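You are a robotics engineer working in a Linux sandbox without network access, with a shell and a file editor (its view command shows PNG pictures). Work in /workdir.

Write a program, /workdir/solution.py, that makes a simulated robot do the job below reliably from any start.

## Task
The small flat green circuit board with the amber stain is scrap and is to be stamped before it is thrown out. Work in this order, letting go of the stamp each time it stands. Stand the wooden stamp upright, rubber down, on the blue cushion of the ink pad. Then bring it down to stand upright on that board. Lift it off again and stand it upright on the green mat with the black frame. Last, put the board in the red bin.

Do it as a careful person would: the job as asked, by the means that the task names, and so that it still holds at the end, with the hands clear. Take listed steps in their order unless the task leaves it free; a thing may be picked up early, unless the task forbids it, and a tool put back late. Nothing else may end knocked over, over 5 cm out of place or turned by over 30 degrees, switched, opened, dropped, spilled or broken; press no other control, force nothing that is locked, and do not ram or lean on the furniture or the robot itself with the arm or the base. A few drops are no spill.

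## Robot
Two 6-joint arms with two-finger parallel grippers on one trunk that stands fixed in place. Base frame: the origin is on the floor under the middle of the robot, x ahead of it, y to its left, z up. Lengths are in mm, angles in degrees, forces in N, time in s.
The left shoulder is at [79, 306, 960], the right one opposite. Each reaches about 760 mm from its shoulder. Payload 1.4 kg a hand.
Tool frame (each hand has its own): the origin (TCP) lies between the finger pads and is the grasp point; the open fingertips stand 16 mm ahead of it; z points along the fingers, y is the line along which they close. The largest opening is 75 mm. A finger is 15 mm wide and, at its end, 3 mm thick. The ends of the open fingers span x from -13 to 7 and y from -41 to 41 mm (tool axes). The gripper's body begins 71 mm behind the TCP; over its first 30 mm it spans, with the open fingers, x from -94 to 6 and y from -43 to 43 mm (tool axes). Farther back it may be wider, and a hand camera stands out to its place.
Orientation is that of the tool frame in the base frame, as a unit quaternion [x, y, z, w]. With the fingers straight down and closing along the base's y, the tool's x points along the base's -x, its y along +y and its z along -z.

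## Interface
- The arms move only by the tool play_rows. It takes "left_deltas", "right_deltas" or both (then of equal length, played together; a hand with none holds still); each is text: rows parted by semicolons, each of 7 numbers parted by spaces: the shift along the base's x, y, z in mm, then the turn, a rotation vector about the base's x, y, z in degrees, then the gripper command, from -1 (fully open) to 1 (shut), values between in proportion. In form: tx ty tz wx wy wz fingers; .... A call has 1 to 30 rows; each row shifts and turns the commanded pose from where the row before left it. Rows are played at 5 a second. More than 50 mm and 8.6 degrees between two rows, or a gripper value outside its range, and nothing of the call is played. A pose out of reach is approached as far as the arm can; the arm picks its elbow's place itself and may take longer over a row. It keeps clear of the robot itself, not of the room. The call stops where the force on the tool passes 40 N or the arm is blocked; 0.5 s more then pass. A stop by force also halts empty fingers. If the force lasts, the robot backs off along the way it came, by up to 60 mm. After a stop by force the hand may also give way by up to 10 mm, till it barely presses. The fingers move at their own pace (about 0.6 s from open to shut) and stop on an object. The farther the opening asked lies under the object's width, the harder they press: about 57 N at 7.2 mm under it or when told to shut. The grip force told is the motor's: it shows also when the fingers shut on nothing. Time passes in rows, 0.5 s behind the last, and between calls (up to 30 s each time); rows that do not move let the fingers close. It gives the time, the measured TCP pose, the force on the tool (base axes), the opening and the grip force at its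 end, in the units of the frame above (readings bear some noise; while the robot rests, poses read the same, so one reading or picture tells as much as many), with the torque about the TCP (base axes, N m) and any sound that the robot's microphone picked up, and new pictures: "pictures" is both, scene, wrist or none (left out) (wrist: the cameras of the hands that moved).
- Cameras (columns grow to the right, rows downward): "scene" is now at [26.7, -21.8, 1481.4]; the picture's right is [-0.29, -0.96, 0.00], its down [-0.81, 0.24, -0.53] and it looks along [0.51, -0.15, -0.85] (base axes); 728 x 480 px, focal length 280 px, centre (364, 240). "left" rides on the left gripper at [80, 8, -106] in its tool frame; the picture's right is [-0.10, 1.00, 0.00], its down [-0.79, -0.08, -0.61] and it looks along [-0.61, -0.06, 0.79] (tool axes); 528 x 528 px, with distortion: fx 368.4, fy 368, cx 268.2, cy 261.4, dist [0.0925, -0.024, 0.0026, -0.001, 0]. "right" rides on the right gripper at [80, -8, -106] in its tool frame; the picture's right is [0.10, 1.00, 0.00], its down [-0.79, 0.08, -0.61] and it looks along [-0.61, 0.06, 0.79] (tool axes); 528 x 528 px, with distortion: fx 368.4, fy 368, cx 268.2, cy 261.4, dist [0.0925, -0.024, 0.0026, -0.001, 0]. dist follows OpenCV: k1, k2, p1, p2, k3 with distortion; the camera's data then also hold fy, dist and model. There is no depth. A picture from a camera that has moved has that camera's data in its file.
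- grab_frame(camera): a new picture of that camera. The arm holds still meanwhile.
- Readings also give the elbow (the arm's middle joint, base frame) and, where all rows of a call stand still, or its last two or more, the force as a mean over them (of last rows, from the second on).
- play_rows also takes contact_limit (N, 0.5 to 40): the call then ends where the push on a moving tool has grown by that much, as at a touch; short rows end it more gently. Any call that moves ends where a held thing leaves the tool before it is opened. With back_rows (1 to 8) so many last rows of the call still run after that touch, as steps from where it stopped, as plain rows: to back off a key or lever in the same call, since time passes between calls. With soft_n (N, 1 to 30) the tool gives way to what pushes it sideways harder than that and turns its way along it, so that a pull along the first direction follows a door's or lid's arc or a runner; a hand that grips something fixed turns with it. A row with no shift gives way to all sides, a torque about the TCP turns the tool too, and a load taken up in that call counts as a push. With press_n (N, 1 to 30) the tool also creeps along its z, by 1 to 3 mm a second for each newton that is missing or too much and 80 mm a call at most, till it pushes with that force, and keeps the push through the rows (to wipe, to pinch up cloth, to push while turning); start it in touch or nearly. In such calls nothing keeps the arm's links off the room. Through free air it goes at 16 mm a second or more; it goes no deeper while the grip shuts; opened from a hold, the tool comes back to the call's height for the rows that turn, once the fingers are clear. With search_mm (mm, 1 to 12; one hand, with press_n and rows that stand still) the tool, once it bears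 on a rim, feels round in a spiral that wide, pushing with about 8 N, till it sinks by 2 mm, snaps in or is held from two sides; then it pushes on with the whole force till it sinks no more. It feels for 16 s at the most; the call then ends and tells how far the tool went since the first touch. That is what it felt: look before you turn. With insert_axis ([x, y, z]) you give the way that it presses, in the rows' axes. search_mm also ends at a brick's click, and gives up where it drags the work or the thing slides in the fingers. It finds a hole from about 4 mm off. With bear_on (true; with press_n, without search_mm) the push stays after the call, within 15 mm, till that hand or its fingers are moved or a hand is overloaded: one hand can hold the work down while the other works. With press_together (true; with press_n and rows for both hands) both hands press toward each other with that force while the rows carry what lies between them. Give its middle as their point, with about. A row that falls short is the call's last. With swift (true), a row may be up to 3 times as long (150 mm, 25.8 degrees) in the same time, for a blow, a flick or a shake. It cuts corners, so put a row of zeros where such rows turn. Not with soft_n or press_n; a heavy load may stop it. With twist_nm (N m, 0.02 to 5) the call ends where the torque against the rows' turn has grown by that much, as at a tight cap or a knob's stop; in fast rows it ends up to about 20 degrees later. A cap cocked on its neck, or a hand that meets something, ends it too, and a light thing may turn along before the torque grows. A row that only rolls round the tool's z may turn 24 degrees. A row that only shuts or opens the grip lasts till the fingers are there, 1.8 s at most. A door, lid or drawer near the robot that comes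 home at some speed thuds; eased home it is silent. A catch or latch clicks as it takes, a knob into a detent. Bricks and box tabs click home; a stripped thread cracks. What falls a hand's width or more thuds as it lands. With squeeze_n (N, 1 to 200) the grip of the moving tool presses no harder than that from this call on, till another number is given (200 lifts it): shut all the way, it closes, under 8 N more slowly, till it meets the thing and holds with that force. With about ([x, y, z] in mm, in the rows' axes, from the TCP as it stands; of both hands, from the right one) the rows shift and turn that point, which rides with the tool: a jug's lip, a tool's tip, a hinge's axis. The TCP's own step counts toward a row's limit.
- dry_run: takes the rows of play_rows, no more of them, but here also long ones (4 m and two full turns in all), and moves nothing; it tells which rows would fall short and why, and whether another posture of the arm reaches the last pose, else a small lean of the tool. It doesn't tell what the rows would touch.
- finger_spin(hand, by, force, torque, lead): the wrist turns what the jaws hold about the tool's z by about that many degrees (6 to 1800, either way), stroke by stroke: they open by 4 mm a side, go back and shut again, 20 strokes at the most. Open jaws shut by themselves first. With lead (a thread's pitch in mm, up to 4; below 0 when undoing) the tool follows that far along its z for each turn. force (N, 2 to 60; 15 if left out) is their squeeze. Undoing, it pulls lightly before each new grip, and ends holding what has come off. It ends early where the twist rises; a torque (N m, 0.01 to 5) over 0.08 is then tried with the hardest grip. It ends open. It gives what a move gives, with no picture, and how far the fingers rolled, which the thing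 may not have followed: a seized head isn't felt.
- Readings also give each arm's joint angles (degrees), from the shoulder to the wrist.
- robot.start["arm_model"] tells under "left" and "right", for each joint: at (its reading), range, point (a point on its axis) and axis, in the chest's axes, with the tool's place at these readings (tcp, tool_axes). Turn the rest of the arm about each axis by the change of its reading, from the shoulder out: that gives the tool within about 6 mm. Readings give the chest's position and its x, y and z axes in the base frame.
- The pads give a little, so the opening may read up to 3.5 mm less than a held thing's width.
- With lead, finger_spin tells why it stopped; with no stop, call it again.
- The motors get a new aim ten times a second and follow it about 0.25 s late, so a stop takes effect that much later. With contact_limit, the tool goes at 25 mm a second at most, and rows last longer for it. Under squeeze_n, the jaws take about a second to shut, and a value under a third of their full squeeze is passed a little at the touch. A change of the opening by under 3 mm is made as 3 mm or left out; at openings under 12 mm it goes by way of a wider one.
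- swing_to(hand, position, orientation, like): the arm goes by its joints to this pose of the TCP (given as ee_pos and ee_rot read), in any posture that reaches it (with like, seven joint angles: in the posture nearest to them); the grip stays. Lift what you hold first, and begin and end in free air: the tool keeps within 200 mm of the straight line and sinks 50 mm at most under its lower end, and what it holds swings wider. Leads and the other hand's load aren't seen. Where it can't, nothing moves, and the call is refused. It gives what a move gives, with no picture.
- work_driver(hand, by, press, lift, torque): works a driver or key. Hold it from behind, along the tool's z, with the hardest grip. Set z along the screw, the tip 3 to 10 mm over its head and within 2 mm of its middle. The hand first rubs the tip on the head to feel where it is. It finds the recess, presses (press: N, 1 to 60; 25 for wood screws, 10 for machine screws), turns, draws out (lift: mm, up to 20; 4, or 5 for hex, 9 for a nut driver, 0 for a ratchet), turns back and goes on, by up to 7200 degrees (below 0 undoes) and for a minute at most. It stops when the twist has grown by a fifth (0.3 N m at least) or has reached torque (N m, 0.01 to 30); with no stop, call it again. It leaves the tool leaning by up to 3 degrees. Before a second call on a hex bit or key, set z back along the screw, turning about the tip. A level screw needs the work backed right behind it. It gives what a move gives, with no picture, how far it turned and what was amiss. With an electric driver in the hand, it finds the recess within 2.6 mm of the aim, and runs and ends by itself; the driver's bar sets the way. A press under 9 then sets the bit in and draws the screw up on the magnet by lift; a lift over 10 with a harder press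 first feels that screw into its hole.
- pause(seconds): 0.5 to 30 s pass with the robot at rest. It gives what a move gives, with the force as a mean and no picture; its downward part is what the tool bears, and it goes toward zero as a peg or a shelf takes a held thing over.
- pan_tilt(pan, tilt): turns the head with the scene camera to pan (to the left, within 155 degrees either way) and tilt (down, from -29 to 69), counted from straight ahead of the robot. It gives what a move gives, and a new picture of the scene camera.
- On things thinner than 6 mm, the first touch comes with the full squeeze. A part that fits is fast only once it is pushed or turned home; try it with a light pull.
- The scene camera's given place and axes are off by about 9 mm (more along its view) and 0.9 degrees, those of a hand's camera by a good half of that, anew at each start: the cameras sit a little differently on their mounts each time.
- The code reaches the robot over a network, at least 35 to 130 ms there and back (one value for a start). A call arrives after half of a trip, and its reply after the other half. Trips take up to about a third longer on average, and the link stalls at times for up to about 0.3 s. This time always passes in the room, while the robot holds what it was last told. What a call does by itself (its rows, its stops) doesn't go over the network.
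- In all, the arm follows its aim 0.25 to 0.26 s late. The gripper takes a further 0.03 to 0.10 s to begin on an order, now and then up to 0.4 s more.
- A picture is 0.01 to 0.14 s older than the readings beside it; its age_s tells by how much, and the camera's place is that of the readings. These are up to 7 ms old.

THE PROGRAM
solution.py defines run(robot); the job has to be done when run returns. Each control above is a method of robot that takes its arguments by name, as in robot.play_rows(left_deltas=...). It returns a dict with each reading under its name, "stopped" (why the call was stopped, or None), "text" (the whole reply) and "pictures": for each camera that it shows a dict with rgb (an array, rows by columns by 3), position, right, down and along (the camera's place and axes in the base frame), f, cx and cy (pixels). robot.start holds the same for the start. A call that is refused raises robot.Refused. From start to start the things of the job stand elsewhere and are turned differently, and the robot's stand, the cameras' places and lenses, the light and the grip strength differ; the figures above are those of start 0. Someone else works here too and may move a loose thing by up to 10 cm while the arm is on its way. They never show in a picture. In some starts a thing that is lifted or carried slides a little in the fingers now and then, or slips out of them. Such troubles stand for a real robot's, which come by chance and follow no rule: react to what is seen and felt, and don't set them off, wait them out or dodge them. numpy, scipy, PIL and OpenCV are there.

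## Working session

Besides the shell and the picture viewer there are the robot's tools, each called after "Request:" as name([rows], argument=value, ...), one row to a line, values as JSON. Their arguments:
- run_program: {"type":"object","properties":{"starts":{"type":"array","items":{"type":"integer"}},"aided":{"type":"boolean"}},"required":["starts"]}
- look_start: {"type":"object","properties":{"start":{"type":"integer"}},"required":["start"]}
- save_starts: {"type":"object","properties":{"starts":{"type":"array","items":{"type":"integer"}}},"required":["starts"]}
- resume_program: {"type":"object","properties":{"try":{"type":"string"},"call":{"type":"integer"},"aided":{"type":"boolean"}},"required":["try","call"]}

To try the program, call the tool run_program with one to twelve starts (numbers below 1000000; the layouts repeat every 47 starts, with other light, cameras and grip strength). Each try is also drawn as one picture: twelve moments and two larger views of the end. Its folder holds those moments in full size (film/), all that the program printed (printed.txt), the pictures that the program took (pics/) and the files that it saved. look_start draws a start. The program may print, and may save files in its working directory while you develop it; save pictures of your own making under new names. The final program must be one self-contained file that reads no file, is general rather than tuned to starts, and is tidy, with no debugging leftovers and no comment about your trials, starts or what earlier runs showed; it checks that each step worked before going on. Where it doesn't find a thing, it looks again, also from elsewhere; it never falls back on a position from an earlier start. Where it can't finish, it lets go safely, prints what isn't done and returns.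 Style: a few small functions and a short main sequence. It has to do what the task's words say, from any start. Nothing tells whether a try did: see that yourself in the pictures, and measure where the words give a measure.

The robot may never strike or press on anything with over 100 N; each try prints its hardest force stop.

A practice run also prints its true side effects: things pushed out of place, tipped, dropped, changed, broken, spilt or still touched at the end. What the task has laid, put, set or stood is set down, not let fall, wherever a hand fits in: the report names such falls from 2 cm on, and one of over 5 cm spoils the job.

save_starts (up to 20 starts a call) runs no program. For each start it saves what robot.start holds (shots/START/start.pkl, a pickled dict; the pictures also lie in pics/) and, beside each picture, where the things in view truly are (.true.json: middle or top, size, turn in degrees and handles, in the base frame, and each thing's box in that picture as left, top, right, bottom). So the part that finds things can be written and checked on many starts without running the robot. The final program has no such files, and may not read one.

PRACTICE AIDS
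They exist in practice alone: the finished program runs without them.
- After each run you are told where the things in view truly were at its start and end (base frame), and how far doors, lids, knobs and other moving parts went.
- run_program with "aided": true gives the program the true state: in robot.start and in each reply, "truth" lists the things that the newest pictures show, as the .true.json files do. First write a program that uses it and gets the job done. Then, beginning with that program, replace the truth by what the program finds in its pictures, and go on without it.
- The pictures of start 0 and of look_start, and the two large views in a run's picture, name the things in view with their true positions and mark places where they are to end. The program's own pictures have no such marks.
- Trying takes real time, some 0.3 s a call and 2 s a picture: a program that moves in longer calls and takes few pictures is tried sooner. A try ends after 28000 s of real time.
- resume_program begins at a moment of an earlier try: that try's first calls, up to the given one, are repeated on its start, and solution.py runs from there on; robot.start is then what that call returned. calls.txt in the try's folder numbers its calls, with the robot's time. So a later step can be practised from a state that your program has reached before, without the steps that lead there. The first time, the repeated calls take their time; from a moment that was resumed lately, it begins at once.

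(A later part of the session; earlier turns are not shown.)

```bash
cd /workdir; ls; wc -l src/*.py; cat build.sh; cat src/a_geom.py src/b_see.py
```

```text
build.sh
cal.py
col.py
e1.py
e2.py
e3.py
e4.py
e5.py
ed.py
ex0.py
kin0.py
lib.py
lie.pkl
mode_board.py
mont.py
pics
runs
shapefit.py
shots
sizefit.py
sizefit2.py
solution.py
src
src_v1
src_v2
src_v3
src_v4
src_v5
src_v6
stampset.pkl
start0
t_ahead.py
t_band.py
t_band2.py
t_bin.py
t_body.py
t_body2.py
t_body3.py
t_body4.py
t_cap.py
t_crop.py
t_crop2.py
t_dec.py
t_far.py
t_ground.py
t_hand.py
t_head.py
t_hue.py
t_ih2.py
t_ih2.sh
t_inhand.py
t_joint.py
t_lie.py
t_lie2.py
t_lie3.py
t_mat.py
t_mkset.py
t_plan.py
t_plan2.py
t_plan3.py
t_push.py
t_q.py
t_replay.py
t_scene.py
t_seat.py
t_shape.py
t_show.sh
t_slides.py
t_stamp.py
t_succ.py
t_sum.py
t_tip.py
t_tmp.py
t_track.py
t_true.py
tab.py
v
  144 src/a_geom.py
  305 src/b_see.py
  394 src/c_arm.py
  136 src/d_stamp.py
  225 src/e_board.py
   24 src/f_run.py
   23 src/y_drop.py
    9 src/y_lie.py
   96 src/z_debug.py
 1356 total
#!/bin/bash
cd /workdir
cat src/a_geom.py src/b_see.py src/c_arm.py src/d_stamp.py src/e_board.py src/f_run.py > solution.py
[ "$1" = final ] || cat src/z_debug.py >> solution.py
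[ -f "src/y_$1.py" ] && cat src/y_$1.py >> solution.py
python -c "import ast;ast.parse(open('solution.py').read())"
"""Stamp the scrap board and put it in the red bin. Lengths in mm, angles in degrees."""
from contextlib import suppress
from itertools import islice, product, repeat

import cv2
import numpy as np
from scipy.ndimage import binary_dilation, map_coordinates
from scipy.optimize import least_squares
from scipy.spatial.transform import Rotation

inv, norm = np.linalg.inv, np.linalg.norm
BENCH = 885.0
OPEN = 75.0


class Trouble(Exception):
    """A step did not work out; the job takes a new look and tries it again."""


# ---------------------------------------------------------------- poses: 4 x 4 matrices, or arrays of them

def shift(x=0.0, y=0.0, z=0.0):
    v = np.stack(np.broadcast_arrays(x, y, z), -1)
    T = np.tile(np.eye(4), v.shape[:-1] + (1, 1))
    T[..., :3, 3] = v
    return T


def turn(x=0.0, y=0.0, z=0.0):
    """The pose of a rotation vector."""
    v = np.stack(np.broadcast_arrays(x, y, z), -1)
    T = np.tile(np.eye(4), v.shape[:-1] + (1, 1))
    T[..., :3, :3] = Rotation.from_rotvec(v.reshape(-1, 3), degrees=True).as_matrix().reshape(v.shape + (3,))
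    return T


def aim(azimuth, tilt):
    """Fingers down and closing level, then tilted forward toward the azimuth; the camera trails behind."""
    return turn(z=azimuth) @ turn(y=180 - np.asarray(tilt))


def nudged(T, d):
    """T shifted by d[:3] and turned about its own origin by d[3:], both in base axes."""
    out = turn(*d[3:]) @ T
    out[..., :3, 3] = T[:3, 3] + np.transpose(d[:3])
    return out


def step(A, B):
    """The nudge that takes pose A to pose B."""
    return np.r_[B[:3, 3] - A[:3, 3], Rotation.from_matrix(B[:3, :3] @ A[:3, :3].T).as_rotvec(degrees=True)]


def apply(T, points):
    return np.asarray(points, float) @ np.swapaxes(T[..., :3, :3], -1, -2) + T[..., None, :3, 3]


def yaw_of(T):
    return np.degrees(np.arctan2(T[..., 1, 0], T[..., 0, 0]))


def lean_of(T):
    return np.degrees(np.arccos(T[..., 2, 2].clip(-1, 1)))


def toppled(T):
    return lean_of(T) > 45


def wrap(angle, period=360):
    return (angle + period / 2) % period - period / 2


def distance(A, B):
    return norm(A[..., :2, 3] - B[..., :2, 3], axis=-1)


def agree(A, B, reach, angle=10):
    """Whether a thing seen at A, if seen at all, is still where it was at B."""
    return A is not None and distance(A, B) < reach and abs(wrap(yaw_of(A) - yaw_of(B))) < angle


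def risk(margin, scale):
    """A cost that is 1 where a margin is used up, and dies away as it grows."""
    return np.exp(np.clip(-margin / scale, -50, 50))


def grid(*axes):
    """All combinations of the axes' values, as one array for each axis."""
    return np.array(list(product(*axes)), float).T


# ---------------------------------------------------------------- shapes: lists of convex parts

def box(xs, ys, zs):
    return grid(xs, ys, zs).T


def rounded(length, width, low, high, r=2.5):
    return np.vstack([box((-x, x), (-y, y), (low + dz, high - dz))
                      for x, y, dz in ((length - r, width - r, 0), (length, width - r, r), (length - r, width, r))])


def lathe(*profile):
    a = np.radians(np.arange(0, 360, 20))
    return np.vstack([np.c_[r * np.cos(a), r * np.sin(a), z + 0 * a] for r, z in profile])


SHAPES = {
    'cushion': [box((-50.2, 50.2), (-31.2, 31.2), (14,))],
    'board': [box((-80, 80), (-50, 50), (2.4, 4))],
    'mat': [box((-120, 120), (-90, 90), (0, 3))],
    'bin': [np.vstack([box((-78, 78), (-49, 49), (0,)), box((-78,), (-49, 49), (30,)),
                       box((-19, 78), (-49, 49), (44,))]),
            box((-19, 85), (-53, 53), (41.6, 44))],
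    'stamp': [rounded(31.2, 15.2, 10, 17.3),
              lathe((8.8, 17), (7, 36)),
              lathe((7, 36), (10.8, 48), (15, 56), (16, 63), (12.3, 72.4), (0, 78.8))],
}
# The stamp's wood reaches further down only till it is inked, and a white label covers most of one long side.
BLOCK = rounded(31.2, 15.6, 4, 17.3)
LABEL = box((-26, 26), (16,), (0, 15))
RUBBER = box((-30, 30), (-15, 15), (0,))
# Where the stamp may stand on a thing: half length, half width, height. On the mat, that is inside its frame.
SURFACES = {'cushion': (50, 31, 14), 'board': (80, 50, 4), 'mat': (82, 52, 3)}
# Hue range, least saturation, and the mix of channels that falls off at the thing's outline.
COLOURS = {
    'stamp': (12, 35, 0.2, (1, 0, -1)),
    'cushion': (205, 240, 0.25, (-1, 0, 1)),
    'board': (37, 157, 0.15, (0, 1, -1)),
    'mat': (157, 195, 0.14, (-1, 1, 0)),
    'bin': (-15, 12, 0.30, (1, -1, 0)),
}
KNOB = shift(z=63)
TOPPLED = shift(z=16) @ turn(x=90)


def hand_shape(opening):
    """The two fingers and the gripper's body, in the tool frame."""
    finger = np.array([(6, 0, 16), (-2, 0, 16), (6, 3, 16), (-14, 0, 3), (7, 21, -50), (7, 0, -70),
                       (-75, 0, -60), (-75, 18, -70), (7, 21, -70)], float) + (0, opening / 2, 0)
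    return [finger, finger * (1, -1, 1), box((-94, 8), (-50, 50), (-100, -61))]


# ---------------------------------------------------------------- seeing

EDGE_TRIM = 3.0


class Eye:
    """What has been learnt about a camera's pose error: a twist and a height, with their covariance."""

    def __init__(self, twist, height):
        self.error = np.zeros(4)
        self.cov = np.diag([twist, twist, twist, height]) ** 2.0

    def true(self, read, more=0.0):
        e = self.error + more
        return shift(z=e[3]) @ read @ turn(*e[:3])

    def read(self, true):
        return shift(z=-self.error[3]) @ true @ turn(*-self.error[:3])


class View:
    """A picture, white-balanced on the bench, from a camera at `mount` on a carrier read at `carrier`."""

    def __init__(self, picture, eye, carrier=None, mount=np.eye(4)):
        self.eye, self.mount, self.close = eye, mount, carrier is not None
        self.carrier = camera_pose(picture) if carrier is None else carrier
        self.K = np.array([[picture['f'], 0, picture['cx']], [0, picture.get('fy', picture['f']), picture['cy']],
                           [0, 0, 1]])
        self.dist = np.array(picture.get('dist', np.zeros(5)), float)
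        rgb = cv2.GaussianBlur(picture['rgb'].astype(np.float32), (0, 0), 0.7)
        pale = rgb[rgb.min(2) >= 0.7 * rgb.max(2)]
        self.rgb = rgb / np.median(pale[pale.sum(1) >= 0.75 * np.percentile(pale.sum(1), 97)], 0).clip(1)
        self.hsv = cv2.cvtColor(self.rgb, cv2.COLOR_RGB2HSV)
        self.hidden = np.ones(rgb.shape[:2], bool)
        self.hidden[3:-3, 3:-3] = False

    def pose(self, more=0.0):
        return self.eye.true(self.carrier, more) @ self.mount

    def pixels(self, points):
        p = apply(inv(self.pose()), points)
        xy = p[:, :2] / p[:, 2:].clip(5)
        r2 = (xy ** 2).sum(1, keepdims=True).clip(0, 1.5)
        xy = xy * (1 + self.dist[0] * r2 + self.dist[1] * r2 ** 2)
        return xy * self.K.diagonal()[:2] + self.K[:2, 2]

    def rays(self, pixels):
        """Pixels as points on the undistorted image plane at distance 1."""
        return cv2.undistortPoints(np.reshape(pixels, (-1, 1, 2)).astype(float), self.K, self.dist)[:, 0]

    def at_height(self, pixel, z):
        T = self.pose()
        ray = T[:3, :3] @ np.r_[self.rays(pixel)[0], 1]
        return T[:3, 3] + ray * (z - T[2, 3]) / min(ray[2], -0.01)

    def draw(self, shape, T, grow=0):
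        mask = np.zeros(self.hidden.shape, np.uint8)
        for part in shape:
            hull = cv2.convexHull((self.pixels(apply(T, part)) * 8).clip(-1e5, 1e5).astype(np.int32))
            cv2.fillConvexPoly(mask, hull, 1, shift=3)
        return cv2.dilate(mask, np.ones((2 * grow + 1,) * 2)) > 0

    def coloured(self, name):
        low, high, saturation, _ = COLOURS[name]
        h, s, v = cv2.split(self.hsv)
        if name == 'stamp':  # shaded wood takes on the green of what it stands on; bright yellow is the stain
            high, s = np.where(v < 0.7, 54, high), s * (s < 0.78)
        mask = np.uint8(((h - low) % 360 < high - low) & (s > saturation) & (s * v > 0.08))
        if name == 'stamp':
            return cv2.medianBlur(mask, 3) > 0
        return cv2.morphologyEx(mask, cv2.MORPH_OPEN, np.ones((3, 3))) > 0


def camera_pose(picture):
    T = shift(*picture['position'])
    T[:3, :3] = Rotation.from_matrix(np.c_[picture['right'], picture['down'], picture['along']]).as_matrix()
    return T


def solid(name, mask):
    """The mask cleaned, and filled in. Thin things of a like colour are cut off the stamp; the others are convex."""
    mask = closed = mask.astype(np.uint8)
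    if name == 'stamp':
        thin, wide = (cv2.getStructuringElement(cv2.MORPH_ELLIPSE, (2 * int(mask.sum() ** 0.5 / k) + 1,) * 2)
                      for k in (28, 7))
        mask = cv2.morphologyEx(mask, cv2.MORPH_OPEN, thin)
        closed = cv2.morphologyEx(mask, cv2.MORPH_CLOSE, wide)
    contours = cv2.findContours(closed, cv2.RETR_EXTERNAL, cv2.CHAIN_APPROX_NONE)[0]
    if contours and name != 'stamp':
        contours = [cv2.convexHull(np.vstack(contours))]
    return mask, cv2.drawContours(np.zeros(mask.shape, np.uint8), contours, -1, 1, -1)


def sharpened(view, name, p, normals):
    """Outline pixels set to a fraction of a pixel along their normals, without those where no true edge is."""
    s = np.arange(-3, 3.6, 0.5)
    line = p[:, None] + normals[:, None] * s[:, None]
    profile = map_coordinates(view.rgb @ COLOURS[name][3], line.transpose(2, 0, 1)[::-1], order=1, mode='nearest')
    fall = (-np.diff(profile)).clip(0) ** 2
    p = p + normals * (fall @ (s[1:] - 0.25) / (fall.sum(1) + 1e-9))[:, None]
    sharpness = fall.max(1) ** 0.5
    keep = sharpness > 0.009
    if name == 'stamp':  # it doesn't end where its wood fades into ink
        ink = (abs(view.hsv[..., 0] - 285) < 45) & (np.ptp(view.rgb, axis=2) > 0.05)
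        keep &= ~np.any([map_coordinates(ink, (p + out * normals).T[::-1], order=0) for out in (2, 4, 6)], 0)
        keep &= sharpness > 0.5 * np.percentile(np.r_[sharpness, 0], 75)
    return p[keep]


def outline(view, name, mask):
    """The mask filled in, and rays through its visible outline; no rays where too little of it shows."""
    mask, filled = solid(name, mask)
    if not filled.any():
        return filled > 0, None
    p = np.vstack(cv2.findContours(filled, cv2.RETR_EXTERNAL, cv2.CHAIN_APPROX_NONE)[0])[:, 0]
    p = p[(cv2.dilate(mask, np.ones((3, 3))) > view.hidden)[p[:, 1], p[:, 0]]]
    p = p[::len(p) // 200 + 1]
    smooth = cv2.GaussianBlur(filled.astype(np.float32), (0, 0), 2)
    slopes = np.stack(np.gradient(smooth)[::-1], -1)[p[:, 1], p[:, 0]]
    p = sharpened(view, name, p, -slopes / (norm(slopes, axis=1, keepdims=True) + 1e-9))
    return filled > 0, view.rays(p) if len(p) >= 20 else None


def outline_gaps(shape, T, rays):
    """How far outside of the shape's silhouette each ray passes; T is the shape's pose from the camera."""
    gaps = []
    for part in shape:
        p = apply(T, part)
        p = p[:, :2] / p[:, 2:].clip(5)
        hull = p[cv2.convexHull(p.astype(np.float32), returnPoints=False)[:, 0]]
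        side = np.roll(hull, -1, 0) - hull
        n = side[:, ::-1] * (1, -1) / (norm(side, axis=1, keepdims=True) + 1e-12)
        gaps.append((rays @ n.T - (hull * n).sum(1)).max(1))
    return np.min(gaps, 0)


def bare_faces(T):
    """The stamp's long side that a camera sees, and its rubber if that shows too; T is its pose from the camera."""
    _, y, z, _ = inv(T)[:, 3]
    return [LABEL * (1, np.sign(y), 1), RUBBER][:1 + (z < 0)]


def fit(view, name, rays, start, spread, learn=False, first=(0, 0, 0), rough=0.2):
    """The pose near `start` whose silhouette follows the rays, its cost, and what it teaches about the camera."""
    root = np.linalg.cholesky(inv(view.eye.cov)).T
    focal, fixed = view.K[0, 0], inv(view.pose())
    x = np.r_[first, np.zeros(7 if learn else 3)]
    pivot = KNOB if name == 'stamp' else np.eye(4)

    def pose(x):
        return nudged(start @ pivot, x[:6]) @ inv(pivot)

    def residuals(x, soft, weight):
        T = (inv(view.pose(x[6:])) if learn else fixed) @ pose(x)
        gaps = outline_gaps(SHAPES[name], T, rays)
        if name == 'stamp':
            for other in (np.minimum(gaps, outline_gaps([BLOCK], T, rays)),
                          *(outline_gaps([face], T, rays) for face in bare_faces(T))):
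                gaps = np.where(abs(other) < abs(gaps), other, gaps)
        gaps = np.sign(gaps) * soft * np.sqrt(np.log1p((gaps * focal / soft) ** 2) * weight / len(rays))
        if not learn:
            return np.r_[gaps, x / spread]
        # No picture shows the camera's twist about the vertical, so that is held near zero.
        return np.r_[gaps, x[:6] / spread, root @ x[6:], view.carrier[2, :3] @ (view.eye.error + x[6:])[:3] / 2.5]

    for stage in ((rough * focal * norm(rays.std(0)) + 3, 2), (3, 10), (1, 40)):
        result = least_squares(residuals, x, args=stage, x_scale=3.0, max_nfev=30, ftol=1e-4)
        x = result.x
    lesson = (x[6:], inv(result.jac.T @ result.jac)[6:, 6:]) if learn else (0.0, view.eye.cov)
    return pose(x), result.cost, lesson


def overlap(view, name, T, mask):
    """How well the thing's silhouette and the mask agree. The stamp's label may be any colour; its rubber is dark."""
    model, shown = view.draw(SHAPES[name], T), ~view.hidden
    if name == 'stamp':
        label, *rubber = (view.draw([face], T) for face in bare_faces(inv(view.pose()) @ T))
        mask = mask | label & model & (view.hsv[..., 2] > 0.5)
        for face in rubber:
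            model, mask = model | face, mask & ~face | face & (view.hsv[..., 2] < 0.5)
    return (model & mask & shown).sum() / max(((model | mask) & shown).sum(), 1)


def patches(view, name, height, near, within):
    """Masks of the thing's colour that may be the thing, each with the spot on the bench where it lies."""
    size = np.ptp(np.vstack(SHAPES[name]), axis=0)
    _, labels, stats, centres = cv2.connectedComponentsWithStats(view.coloured(name).astype(np.uint8))
    spots = {i: view.at_height(centres[i], height + size[2] / 2) for i in np.argsort(-stats[:, 4])
             if i and stats[i, 4] >= 12}
    spots = {i: spot for i, spot in spots.items() if (abs(spot[:2] - near) < within).all()}
    while spots:
        first, spot = next(iter(spots.items()))
        group = [i for i in spots if norm(spots[i] - spot) < 0.6 * size.max() + 35]
        mask = np.isin(labels, group)
        spots = {i: s for i, s in spots.items() if i not in group}
        full = (view.draw(SHAPES[name], shift(*spot[:2], height)) & ~view.hidden).sum()
        if 0.2 * full < mask.sum() < 2.2 * full:
            yield mask, view.at_height(np.argwhere(mask).mean(0)[::-1], height + size[2] / 2)


def trial_poses(view, name, mask, spot, height):
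    """The likeliest ways in which the thing may rest with its middle over the spot."""
    middle = np.vstack(SHAPES[name])[:, 2].max() * 0.45
    for rest in (np.eye(4), TOPPLED)[:1 + (name == 'stamp')]:
        yaws = np.arange(0, 360 if name == 'bin' or rest is TOPPLED else 180, 20)
        poses = shift(*spot[:2], height) @ turn(z=yaws) @ shift(*-rest[:2, 2] * middle) @ rest
        yield from sorted(poses, key=lambda T: -overlap(view, name, T, mask))[:len(poses) // 4]


def find(view, name, guess=None, height=BENCH):
    """The pose of a thing at rest, anywhere on the bench or near the guess; None where it isn't seen."""
    near, within = ((595, 0), (305, 720)) if guess is None else (guess[:2, 3], 220)
    spread = np.array([60, 60, 5, 3, 3, 60] if name == 'stamp' else [60, 60, 0.5, 0.2, 0.2, 60])
    found = []
    for mask, spot in patches(view, name, height, near, within):
        mask, rays = outline(view, name, mask)
        if rays is None:
            continue
        starts = [*trial_poses(view, name, mask, spot, height), *[guess] * (guess is not None)]
        fits = [fit(view, name, rays, start, spread, view.close and name != 'stamp') for start in starts]
        T, _, lesson = min(fits, key=lambda f: f[1] + lean_of(f[0]) / 18
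                           + (0 if guess is None else distance(f[0], guess) / 15))
        score = overlap(view, name, view.pose() @ inv(view.pose(lesson[0])) @ T, mask)
        found.append((score - 0.13 * toppled(T), T, lesson))  # other things pass more easily for a toppled stamp
    score, T, lesson = max(found, key=lambda f: f[0], default=(0, None, None))
    if score < (0.75 if view.close and name != 'stamp' else 0.55):
        return None
    view.eye.error, view.eye.cov = view.eye.error + lesson[0], lesson[1]
    if guess is not None and name in SURFACES and (T[:3, 0] @ guess[:3, 0]) < 0:
        T = T @ turn(z=180)
    return T


def offset(view, name, T, mask):
    """The shift that gives the thing's silhouette about the middle and the size of the mask."""
    model = view.draw(SHAPES[name], T) & ~view.hidden
    depth = apply(inv(view.pose()) @ T, np.vstack(SHAPES[name]))[:, 2].mean()
    old, new = (np.r_[view.rays(np.argwhere(m).mean(0)[::-1])[0], 1] * depth for m in (model, mask & ~view.hidden))
    return view.pose()[:3, :3] @ (new * np.clip(model.sum() / mask.sum(), 0.6, 1.6) ** 0.5 - old)


def track(view, name, guess, spread):
    """The pose of a thing that should be within `spread` of the guess; None where it isn't."""
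    coloured, expected = view.coloured(name) & ~view.hidden, view.draw(SHAPES[name], guess, int(view.K[0, 0] / 25))
    labels = cv2.connectedComponents(coloured.astype(np.uint8))[1]
    hits = np.bincount(labels[coloured & expected], minlength=1)
    if hits.max() < 20 or (expected & ~view.hidden).sum() < 20:
        return None
    mask, rays = outline(view, name, np.isin(labels, np.flatnonzero(hits > 0.03 * hits.max())))
    if rays is None:
        return None
    fits = [fit(view, name, rays, guess, np.array(spread), first=first, rough=rough)
            for first, rough in product(((0, 0, 0), offset(view, name, guess, mask)), (0, 0.2))]
    T = min(fits, key=lambda f: f[1])[0]
    mask &= view.draw(SHAPES[name], T, int(view.K[0, 0] / 15))  # the background may be of a like colour
    return T if overlap(view, name, T, mask) > 0.55 else None


def bare_bench(view):
    """Where the picture shows the pale top of the bench."""
    bare = (view.hsv[..., 1] < 0.17) & (view.hsv[..., 2] > 0.62)
    return cv2.morphologyEx(bare.astype(np.uint8), cv2.MORPH_CLOSE, np.ones((3, 3))) > 0


def sample(view, image, x, y):
    """The image's values at these places on the bench; nan where they are out of sight."""
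    points = np.stack(np.broadcast_arrays(x, y, BENCH), -1)
    pixels = view.pixels(points.reshape(-1, 3))
    values = map_coordinates(np.where(view.hidden, np.nan, image), pixels.T[::-1], order=1, cval=np.nan)
    return values.reshape(points.shape[:-1])


def front_edge(view, xs, ys):
    """The x of the bench's front edge, at those of the ys where bare bench is seen to begin behind its dark trim."""
    light = sample(view, view.hsv[..., 2], xs, ys[:, None])
    bare = sample(view, bare_bench(view), xs, ys[:, None]) > 0.5
    begins = np.array([bare[:, i + 2:i + 14].all(1) & (light[:, i - 8:i - 2] < 0.55).any(1) & ~bare[:, i - 2]
                       for i in range(8, len(xs) - 14)]).T
    edges = np.full(len(ys), np.nan)
    for row in np.flatnonzero(begins.any(1)):
        i = begins[row].argmax() + 8
        edges[row] = xs[i - 2 + np.nan_to_num(np.diff(light[row, i - 2:i + 8])).argmax()] - EDGE_TRIM
    return edges[np.isfinite(edges)]


def camera_mount(views):
    """A hand camera's true place on its gripper, from where the two dark fingertips show in its pictures."""
    view, tips = views[0], np.array([(4.5, -39, 16), (4.5, 39, 16)])
    dark = np.all([(v.hsv[..., 2] < 0.55) & (np.ptp(v.rgb, axis=2) < 0.12) for v in views], 0)
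    seen = []
    for u, v in view.pixels(apply(view.eye.true(view.carrier), tips)).astype(int):
        labels = cv2.connectedComponents(dark[v - 35:v + 35, u - 35:u + 35].astype(np.uint8))[1]
        rows, columns = np.nonzero(labels == np.bincount(labels[-1], minlength=2)[1:].argmax() + 1)
        if len(rows) == 0 or rows.min() == 0:
            return None
        seen.append((u - 35 + columns[rows < rows.min() + 4].mean(), v - 35 + rows.min()))

    def gaps(d):
        p = apply(inv(shift(*d) @ view.mount), tips)
        return np.r_[(p[:, :2] / p[:, 2:] - view.rays(seen)).ravel() * view.K[0, 0], d / 6]

    result = least_squares(gaps, np.zeros(3))
    return shift(*result.x) @ view.mount if result.cost < 6 else None
```

```bash
cd /workdir; cat src/c_arm.py
```

```text
# ---------------------------------------------------------------- moving

class Ground:
    """How high things stand on the bench, judged from where the head's camera sees it bare."""
    XS, YS = np.arange(2.5, 1000, 5), np.arange(-897.5, 900, 5)

    def __init__(self, view, things):
        edges = front_edge(view, np.arange(230, 520, 1.5), np.arange(-400.0, 400, 10))
        if len(edges) < 10:
            raise Trouble('the edge of the bench is not seen')
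        self.edge, self.stamp = np.percentile(edges, 30), None
        heights = np.where(bare_bench(view), 0.0, 45.0)
        for name, height in (('cushion', 17), ('mat', 10), ('board', 5), ('stamp', 0)):
            if name in things:
                shape = [box((-58, 58), (-112, 112), (0, 16))] if name == 'cushion' else SHAPES[name]
                heights[view.draw(shape, things[name], 4) & (heights > 0)] = height
        heights = np.nan_to_num(sample(view, heights, self.XS[:, None], self.YS), nan=45)
        heights[self.XS < self.edge + 12] = 0
        self.heights = cv2.dilate(cv2.erode(heights, np.ones((3, 3))), np.ones((7, 7)))

    def clearance(self, poses, points):
        """How far the lowest of the points stays above whatever is under it, for each pose."""
        x, y, z = np.moveaxis(apply(poses, points), -1, 0)
        top = self.heights[(x / 5).astype(int).clip(0, len(self.XS) - 1),
                           ((y + 900) / 5).astype(int).clip(0, len(self.YS) - 1)]
        top = BENCH + np.where(x < self.edge - 6, -60, top)
        if self.stamp is not None:
            near = np.hypot(x - self.stamp[0, 3], y - self.stamp[1, 3]) < 45
            top = np.where(near, self.stamp[2, 3] + 80, top)
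        return (z - top).min(-1)


JOINT_RANGES = np.array([(-140, 140), (-88, 118), (22, 175), (-88, 88), (-88, 88), (-118, 118)])
WRIST_TO_TCP = shift(44, 0, 166.2)
FINGERS = np.vstack([box((-4, 6), (-41, 41), (16,)), box((-28, 7), (-47, 47), (-15,))])
GRIPPER = np.vstack([box((-94, -44, 8), (-52, 0, 52), (-60, -110, -170)), box((70, 98), (-20, 20), (-104, -128))])
HAND = np.vstack([FINGERS, GRIPPER])
ALONG = np.linspace(0, 1, 241)  # a route is a pose for each of these fractions of the way


class Arm:
    """One arm. Poses are true ones, as far as its camera has told; `read` and `command` are the motors' own."""

    def __init__(self, robot, name):
        self.robot, self.name, self.reply = robot, name, robot.start
        self.side = 1 if name == 'left' else -1
        self.shoulder = shift(60, 300 * self.side, 960)
        self.command, self.bias = self.read(), np.zeros(6)
        self.eye, self.mount = Eye(2.5, 6), inv(self.read()) @ camera_pose(robot.start['pictures'][name])
        self.opening, self.calibrated, self.last_look = OPEN, False, self.joints(self.read())
        self.load, self.way_back = np.zeros((0, 3)), []

    def read(self):
        T = shift(*self.reply[self.name + '_ee_pos'])
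        T[:3, :3] = Rotation.from_quat(self.reply[self.name + '_ee_rot']).as_matrix()
        return T

    def pose(self):
        return self.eye.true(self.read())

    def width(self):
        return self.reply[self.name + '_grip_width']

    def forward(self, joints):
        q = np.moveaxis(joints, -1, 0)
        return (self.shoulder @ turn(z=q[0]) @ shift(x=20) @ turn(y=q[1]) @ shift(z=264) @ turn(y=q[2])
                @ shift(-60, 0, 245) @ turn(y=q[3]) @ shift(z=74) @ turn(x=q[4]) @ turn(z=q[5]) @ WRIST_TO_TCP)

    def joints(self, poses):
        """Joint angles for the poses; beyond reach the elbow's angle runs on out of its range."""
        wrist = inv(self.shoulder) @ poses @ inv(WRIST_TO_TCP)
        yaw = np.arctan2(wrist[..., 1, 3], wrist[..., 0, 3])
        M = turn(z=-np.degrees(yaw)) @ wrist
        pitch = (np.arctan2(M[..., 0, 2], M[..., 2, 2]) + np.pi / 4) % (2 * np.pi) - np.pi / 4
        r, z = M[..., 0, 3] - 20 - 74 * np.sin(pitch), M[..., 2, 3] - 74 * np.cos(pitch)
        upper, fore, offset = 264, np.hypot(60, 245), np.arctan2(60, 245)
        cosine = (r * r + z * z - upper ** 2 - fore ** 2) / (2 * upper * fore)
        bend = np.arccos(cosine.clip(-1, 1)) - (cosine - 1).clip(0)
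        lean = np.arctan2(r, z) - np.arctan2(fore * np.sin(bend), upper + fore * np.cos(bend))
        return np.degrees(np.stack([yaw, lean, bend + offset, pitch - lean - bend - offset,
                                    np.arcsin(-M[..., 1, 2].clip(-1, 1)), np.arctan2(M[..., 1, 0], M[..., 1, 1])], -1))

    def body_room(self, poses):
        """How far the hand's camera and the gripper stay from the two shoulders, their beam and the head's post."""
        x, y, z = np.moveaxis(apply(poses, [(88, 0, -108), (-48, 0, -109)]), -1, 0)
        y = y * self.side
        return np.min([norm([x - 60, y - 300, (z - 970).clip(0)], axis=0) - (88, 120),
                       np.hypot(x - 60, y + 300) - 150,
                       np.hypot((x - 150).clip(0), (z - 870).clip(0)) - (8, 72),
                       np.hypot(x, y) - (45, 100)], (0, -1))

    def ease(self, poses):
        """The least room that any joint has left at these poses; 1.5 mm from the robot's body count as a degree."""
        poses = self.eye.read(poses)
        q = self.joints(poses)
        room = np.minimum(q - JOINT_RANGES[:, 0], JOINT_RANGES[:, 1] - q)
        return np.minimum((room * (1, 1, 0.5, 1, 1, 1)).min(-1), self.body_room(poses) / 1.5)

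    def within_reach(self, commands):
        """The commanded poses, each drawn in as far as the joints' ranges need; the elbow stays a little bent."""
        q = self.joints(commands)
        q = q + np.outer((30 - q[:, 2]).clip(0), (0, -0.5, 1, -0.5, 0, 0))
        return self.forward(q.clip(*(JOINT_RANGES + (1, -1)).T))

    def rows(self, commands, openings):
        """The argument that takes the hand from its present command through these ones."""
        rows = [(*step(a, b), 1 - 2 * opening / OPEN)
                for a, b, opening in zip([self.command, *commands], commands, openings)]
        return {self.name + '_deltas': ';'.join(' '.join(f'{v:.3f}' for v in row) for row in rows)}

    def reaches(self, route):
        """Whether the robot itself finds the route in reach."""
        rows = self.rows(self.within_reach(route[8::8]), repeat(self.opening))
        return 'short' not in self.robot.dry_run(**rows)['text']

    def play(self, commands, openings=None):
        """Plays commanded poses as rows, and one more that stands still."""
        openings = [self.opening] * len(commands) if openings is None else list(openings)
        commands, openings, self.opening = [*commands, commands[-1]], openings + openings[-1:], openings[-1]
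        for first in range(0, len(commands), 30):
            self.reply = self.robot.play_rows(**self.rows(commands[first:first + 30], openings[first:]))
            self.command = commands[first:first + 30][-1]
            if self.reply['stopped'] or 'out of reach' in self.reply['text']:
                self.command, self.bias = self.read(), np.zeros(6)
                if 'left the tool' in self.reply['text'] + str(self.reply['stopped']):
                    self.way_back = []
                raise Trouble(f"the {self.name} arm stopped: {self.reply['stopped'] or 'out of reach'}")

    def follow(self, route, pace):
        """Follows closely spaced commanded poses, starting and ending gently, by `pace` mm a row at the most."""
        route = self.within_reach(route)
        turns = Rotation.from_matrix(route[1:, :3, :3] @ route[:-1, :3, :3].transpose(0, 2, 1)).magnitude()
        length = np.cumsum(np.maximum(norm(np.diff(route[:, :3, 3], axis=0), axis=1), 340 * turns))
        t = np.linspace(0, 1, int(1.5 * length[-1] / pace) + 2)[1:]
        self.play([*route[1 + np.searchsorted(length, length[-1] * (3 - 2 * t[:-1]) * t[:-1] ** 2)], route[-1]])

    def line(self, command):
        return nudged(self.command, np.outer(step(self.command, command), ALONG))

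    def move(self, goal, pace=25):
        """Goes straight to a pose nearby."""
        self.follow(self.line(nudged(self.eye.read(goal), self.bias)), pace)

    def settle(self, goal, pace=25):
        """Goes straight to a pose nearby, and makes up for the sag and friction of the joints."""
        for _ in range(4):
            self.move(goal, pace)
            miss = step(self.read(), self.eye.read(goal))
            if norm(miss[:3]) < 2 and norm(miss[3:]) < 1:
                return
            self.bias = (self.bias + 0.9 * miss).clip((-15, -15, -20, -4, -4, -4), (15, 15, 20, 4, 4, 4))

    def routes(self, goal):
        """Ways to a pose, the low and straight ones first, then those that go joint by joint."""
        line = self.line(self.eye.read(goal))
        arch = np.minimum(1, 6 * np.minimum(ALONG, 1 - ALONG))
        joints = np.linspace(self.joints(line[0]), self.joints(line[-1]), len(line))
        return ([shift(z=lift * arch) @ line for lift in (0, 15, 30, 50, 80)]
                + [self.forward(joints - np.outer(arch, (0, lift, stretch, 0, 0, 0)))
                   for stretch, lift in product((0, 15), (0, 3, 6, 10, 15, 22))])

    def fault(self, route, ground):
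        """How much a route lacks in room over the ground and in the joints' ranges, beyond what its ends do."""
        poses = self.eye.true(route)
        ease, room = self.ease(poses), ground.clearance(poses, np.vstack([HAND, self.load]))
        strain = min(1, ease[0], ease[-1]) - 0.1 - ease.min()
        jump = abs(np.diff(self.joints(route), axis=0)).max() > 4
        lack = np.minimum(room[0] + 100 * ALONG, room[-1] + 100 * (1 - ALONG)).clip(max=24) - 3 - room
        return max(0, lack.max()) + 10 * max(0, strain) + 1000 * jump

    def travel(self, goal, ground):
        """Goes to a pose by the lowest way that clears the ground."""
        self.bias, routes = np.zeros(6), self.routes(goal)
        faults = np.array([self.fault(route, ground) for route in routes])
        for i in np.argsort(faults, kind='stable'):
            if faults[i] < faults.min() + 20 and self.reaches(routes[i]):
                return self.follow(routes[i], 38)
        raise Trouble(f'the {self.name} arm finds no way')

    def touch_down(self, goal, push=8):
        """Lowers the hand to about `goal`, till it is held up `push` mm above its command. Gives the height there."""
        self.move(shift(z=10) @ goal, 10)
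        free = min(5, self.read()[2, 3] - self.command[2, 3])
        for height in range(2, -40, -4):
            before = self.read()[2, 3]
            self.move(shift(z=height) @ goal, 6)
            if self.read()[2, 3] - self.command[2, 3] > free + push and before - self.read()[2, 3] < 2:
                return self.pose()[2, 3] - goal[2, 3]
        raise Trouble('nothing was felt under the hand')

    def relax(self):
        """Stops pushing: the command comes back to where the hand is."""
        self.bias = np.zeros(6)
        self.follow(self.line(self.read()), 10)

    def grip(self, opening):
        self.play([self.command] * 6, np.interp(range(6), (-1, 3), (self.width(), opening)))
        if opening:
            self.load, self.way_back = np.zeros((0, 3)), []

    def let_go(self, ground):
        """Puts what the hand holds back where it was taken from, opens the hand and draws it away."""
        way = []
        with suppress(Trouble):
            if self.way_back:
                self.travel(shift(z=30) @ self.eye.true(self.way_back[0]), ground)
                self.follow(self.line(self.way_back[0]), 8)
                way = self.way_back[1:]
        self.grip(OPEN)
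        if ground is not None and ground.clearance(self.pose(), HAND) < 60:
            for command in way or [shift(z=15) @ self.command @ shift(z=-60)]:
                self.follow(self.line(command), 15)

    def look(self, at_load=False):
        """A view from the hand's camera. The more the posture has changed, the less its known error is trusted."""
        picture = self.robot.grab_frame(camera=self.name)['pictures'][self.name]
        change, self.last_look = norm(self.joints(self.read()) - self.last_look), self.joints(self.read())
        self.eye.cov = self.eye.cov + np.diag((0.3 + change / 40) * np.array([1, 1, 1, 4])) ** 2
        view = View(picture, self.eye, self.read(), self.mount)
        view.hidden |= view.draw(hand_shape(self.width()), self.pose(), 7 if self.calibrated else 16)
        if len(self.load) and not at_load:
            view.hidden |= view.draw([self.load], self.pose(), 10)
        return view

    def parked(self):
        return shift(190, 530 * self.side, 1080) @ aim(60 * self.side, 30)


def viewpoints(arm, ground, spot):
    """Poses from which the hand's camera looks down on a spot on the bench: the easiest first, each unlike the last."""
    azimuth, tilt, away = grid(range(-120, 121, 10), range(0, 61, 5), (125, 145, 170))
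    poses = shift(*spot[:2], BENCH) @ aim(azimuth, tilt) @ shift(x=15, z=-away)
    straight = np.degrees(np.arctan2(*(spot[:2] - arm.shoulder[:2, 3])[::-1]))
    cost = (risk(arm.ease(poses) - 4, 3) + risk(ground.clearance(poses, HAND) - 25, 6)
            + tilt / 150 + abs(azimuth - straight) / 600 + abs(away - 145) / 400)
    while cost.min() < 1.2:
        best = cost.argmin()
        yield poses[best]
        cost[abs(azimuth - azimuth[best]) < 25] = np.inf


def vantage(arm, ground, pose, points):
    """A pose near the given one and of the same bearing, from which the hand's camera has the points in plain view."""
    x, y, z = grid(range(-120, 121, 20), range(-120, 121, 20), (0, 25, 50))
    poses = shift(x, y, z) @ pose
    p = apply(inv(poses @ arm.mount), points)
    rays = p[..., :2] / p[..., 2:].clip(5)
    beyond = (abs(rays - (0, -0.15)) - (0.62, 0.47)).max(-1).clip(0).mean(-1)
    blinds = hand_shape(arm.width()) + [arm.load] * (len(arm.load) > 0)
    hidden = (outline_gaps(blinds, inv(arm.mount), rays.reshape(-1, 2)) < 0.05).reshape(len(poses), -1).mean(-1)
    return poses[(risk(arm.ease(poses) - 2, 3) + risk(ground.clearance(poses, np.vstack([HAND, arm.load])) - 22, 6)
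                  + 6 * beyond + 2 * hidden + norm([x, y, z], axis=0) / 400).argmin()]


class Job:
    """The robot, and what it last saw of the bench."""

    def __init__(self, robot):
        self.robot, self.things, self.ground, self.head_offset = robot, {}, None, np.zeros(3)
        self.arms, self.tried = (Arm(robot, 'left'), Arm(robot, 'right')), []

    def staleness(self, tools):
        """A cost for grips that are turned much like those with which the present step has already failed."""
        return 0.1 * sum((tools[..., :3, :3] * T[:3, :3]).sum((-1, -2)) > 2.8 for T in self.tried) ** 2

    def park(self, but=None):
        for arm in self.arms:
            if self.ground is None:
                arm.move(shift(*arm.pose()[:2, 3], max(1000, arm.pose()[2, 3])) @ aim(0, 5))
                arm.follow(arm.forward(np.linspace(arm.joints(arm.command), arm.joints(arm.parked()), 241)), 38)
            elif arm is not but and norm(step(arm.pose(), arm.parked())) > 40:
                arm.travel(arm.parked(), self.ground)

    def let_go(self):
        for arm in self.arms:
            with suppress(Exception):
                arm.let_go(self.ground)

    def head_view(self, pan=0, tilt=53):
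        picture = self.robot.pan_tilt(pan=pan, tilt=tilt)['pictures']['scene']
        return View({**picture, 'position': picture['position'] + self.head_offset}, Eye(0.1, 0.1))

    def views(self):
        """Views of the bench: from the head, turned this way and that, and then from the hands, held high."""
        for pan, tilt in ((0, 53), (25, 50), (-25, 50), (0, 62), (0, 42)):
            yield self.head_view(pan, tilt)
        for arm, y in product(self.arms, (450, 120)):
            self.park(but=arm)
            arm.travel(shift(self.ground.edge + 30, y * arm.side, BENCH + 140) @ aim(0, 20), self.ground)
            yield arm.look()

    def survey(self, *needed):
        """Moves the arms out of the way and finds the things, looking from elsewhere while one is missing."""
        self.park()
        self.things = {}
        for count, view in enumerate(self.views()):
            self.find_all(view)
            if count == 0:
                self.ground = Ground(view, self.things)
            self.ground.stamp = self.things.get('stamp')
            if all(name in self.things for name in needed):
                return self.park()
        raise Trouble('not seen: ' + ', '.join(name for name in needed if name not in self.things))

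    def find_all(self, view):
        """Adds the things that are still missing. The stamp may hide a part of any, and the board one of the bin."""
        stamp, border = find(view, 'stamp'), view.hidden.copy()
        if stamp is not None:
            view.hidden |= view.draw([*SHAPES['stamp'], BLOCK], stamp, 2)
        for name in ('cushion', 'board', 'mat', 'bin'):
            if name == 'bin':
                view.hidden |= binary_dilation(view.coloured('board'), iterations=2)
            if name not in self.things and (T := find(view, name)) is not None:
                self.things[name] = T
        view.hidden = border
        if stamp is not None and 'stamp' not in self.things:
            if lean_of(stamp) < 15:
                upright = shift(*stamp[:2, 3], self.height_at(stamp)) @ turn(z=yaw_of(stamp))
                seen = track(view, 'stamp', upright, (30, 30, 1, 0.5, 0.5, 20))
                stamp = upright if seen is None else seen
            self.things['stamp'] = stamp

    def height_at(self, T):
        """The height of the surface under a pose."""
        for name, (length, width, height) in SURFACES.items():
            if name in self.things and (abs((inv(self.things[name]) @ T)[:2, 3]) < (length + 15, width + 15)).all():
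                return BENCH + height
        return BENCH

    def sightings(self, arm, name):
        """Finds a thing with a hand's camera, from one side after another. Gives its pose and the view each time."""
        self.park(but=arm)
        seen = None
        for pose in viewpoints(arm, self.ground, self.things[name][:3, 3]):
            arm.travel(pose, self.ground)
            view = arm.look()
            if (T := find(view, name, self.things[name])) is not None:
                self.things[name] = seen = T
                yield T, view
        if seen is None:
            raise Trouble(f'the {arm.name} hand does not see the {name}')

    def approach(self, arm, name, choose):
        """Brings the hand by sight to the first of the poses that choose(thing) gives in the thing's frame.

        The arm's error changes with its posture, so the thing is found anew with the hand turned as it will work:
        first from where it shows whole, then from the first pose. Gives the poses in the base frame.
        """
        for count in range(4):
            before = self.things[name]
            tools, corners = choose(before), apply(before, np.vstack(SHAPES[name]))
            points = (corners[:, None] + corners).reshape(-1, 3) / 2
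            arm.travel(vantage(arm, self.ground, before @ tools[0], points), self.ground)
            far = find(arm.look(), name, before)
            if far is None:
                raise Trouble(f'the {name} is not where it was')
            self.things[name] = far
            if agree(far, before, 50, 15):
                arm.travel(far @ tools[0], self.ground)
                near = track(arm.look(), name, far, (6, 6, 4, 1, 1, 2))
                if agree(near, far, 20):
                    return near @ tools
                if count and agree(far, before, 8):
                    return far @ tools
        raise Trouble(f'the {name} keeps moving')

    def calibrate(self, arm):
        """Learns where the hand's camera sits and how the hand truly leans, from a few looks at a flat thing.

        Gives that thing's name and the poses at which it was seen.
        """
        name = min(('cushion', 'board'), key=lambda n: distance(self.things[n], arm.shoulder) + 100 * (n != 'board')
                   if n in self.things else np.inf)
        views = []
        for pose in viewpoints(arm, self.ground, self.things[name][:3, 3]):
            arm.travel(pose, self.ground)
            views.append(arm.look())
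            if len(views) >= 3 and (mount := camera_mount(views)) is not None:
                arm.mount, arm.calibrated = mount, True
                break
        for view in views:
            view.mount = arm.mount
        return name, [T for view in views if (T := find(view, name, self.things[name])) is not None]

    def align(self):
        """Corrects the place of the head's camera, so that it shows things where the left hand's camera does."""
        self.survey('cushion', 'board')
        before, (name, seen) = self.things, self.calibrate(self.arms[0])
        self.survey(name)
        if not seen or not agree(self.things[name], before[name], 12):
            raise Trouble(f'the {name} is not where it was')
        self.head_offset[:2] += np.median(seen - before[name], 0)[:2, 3]
```

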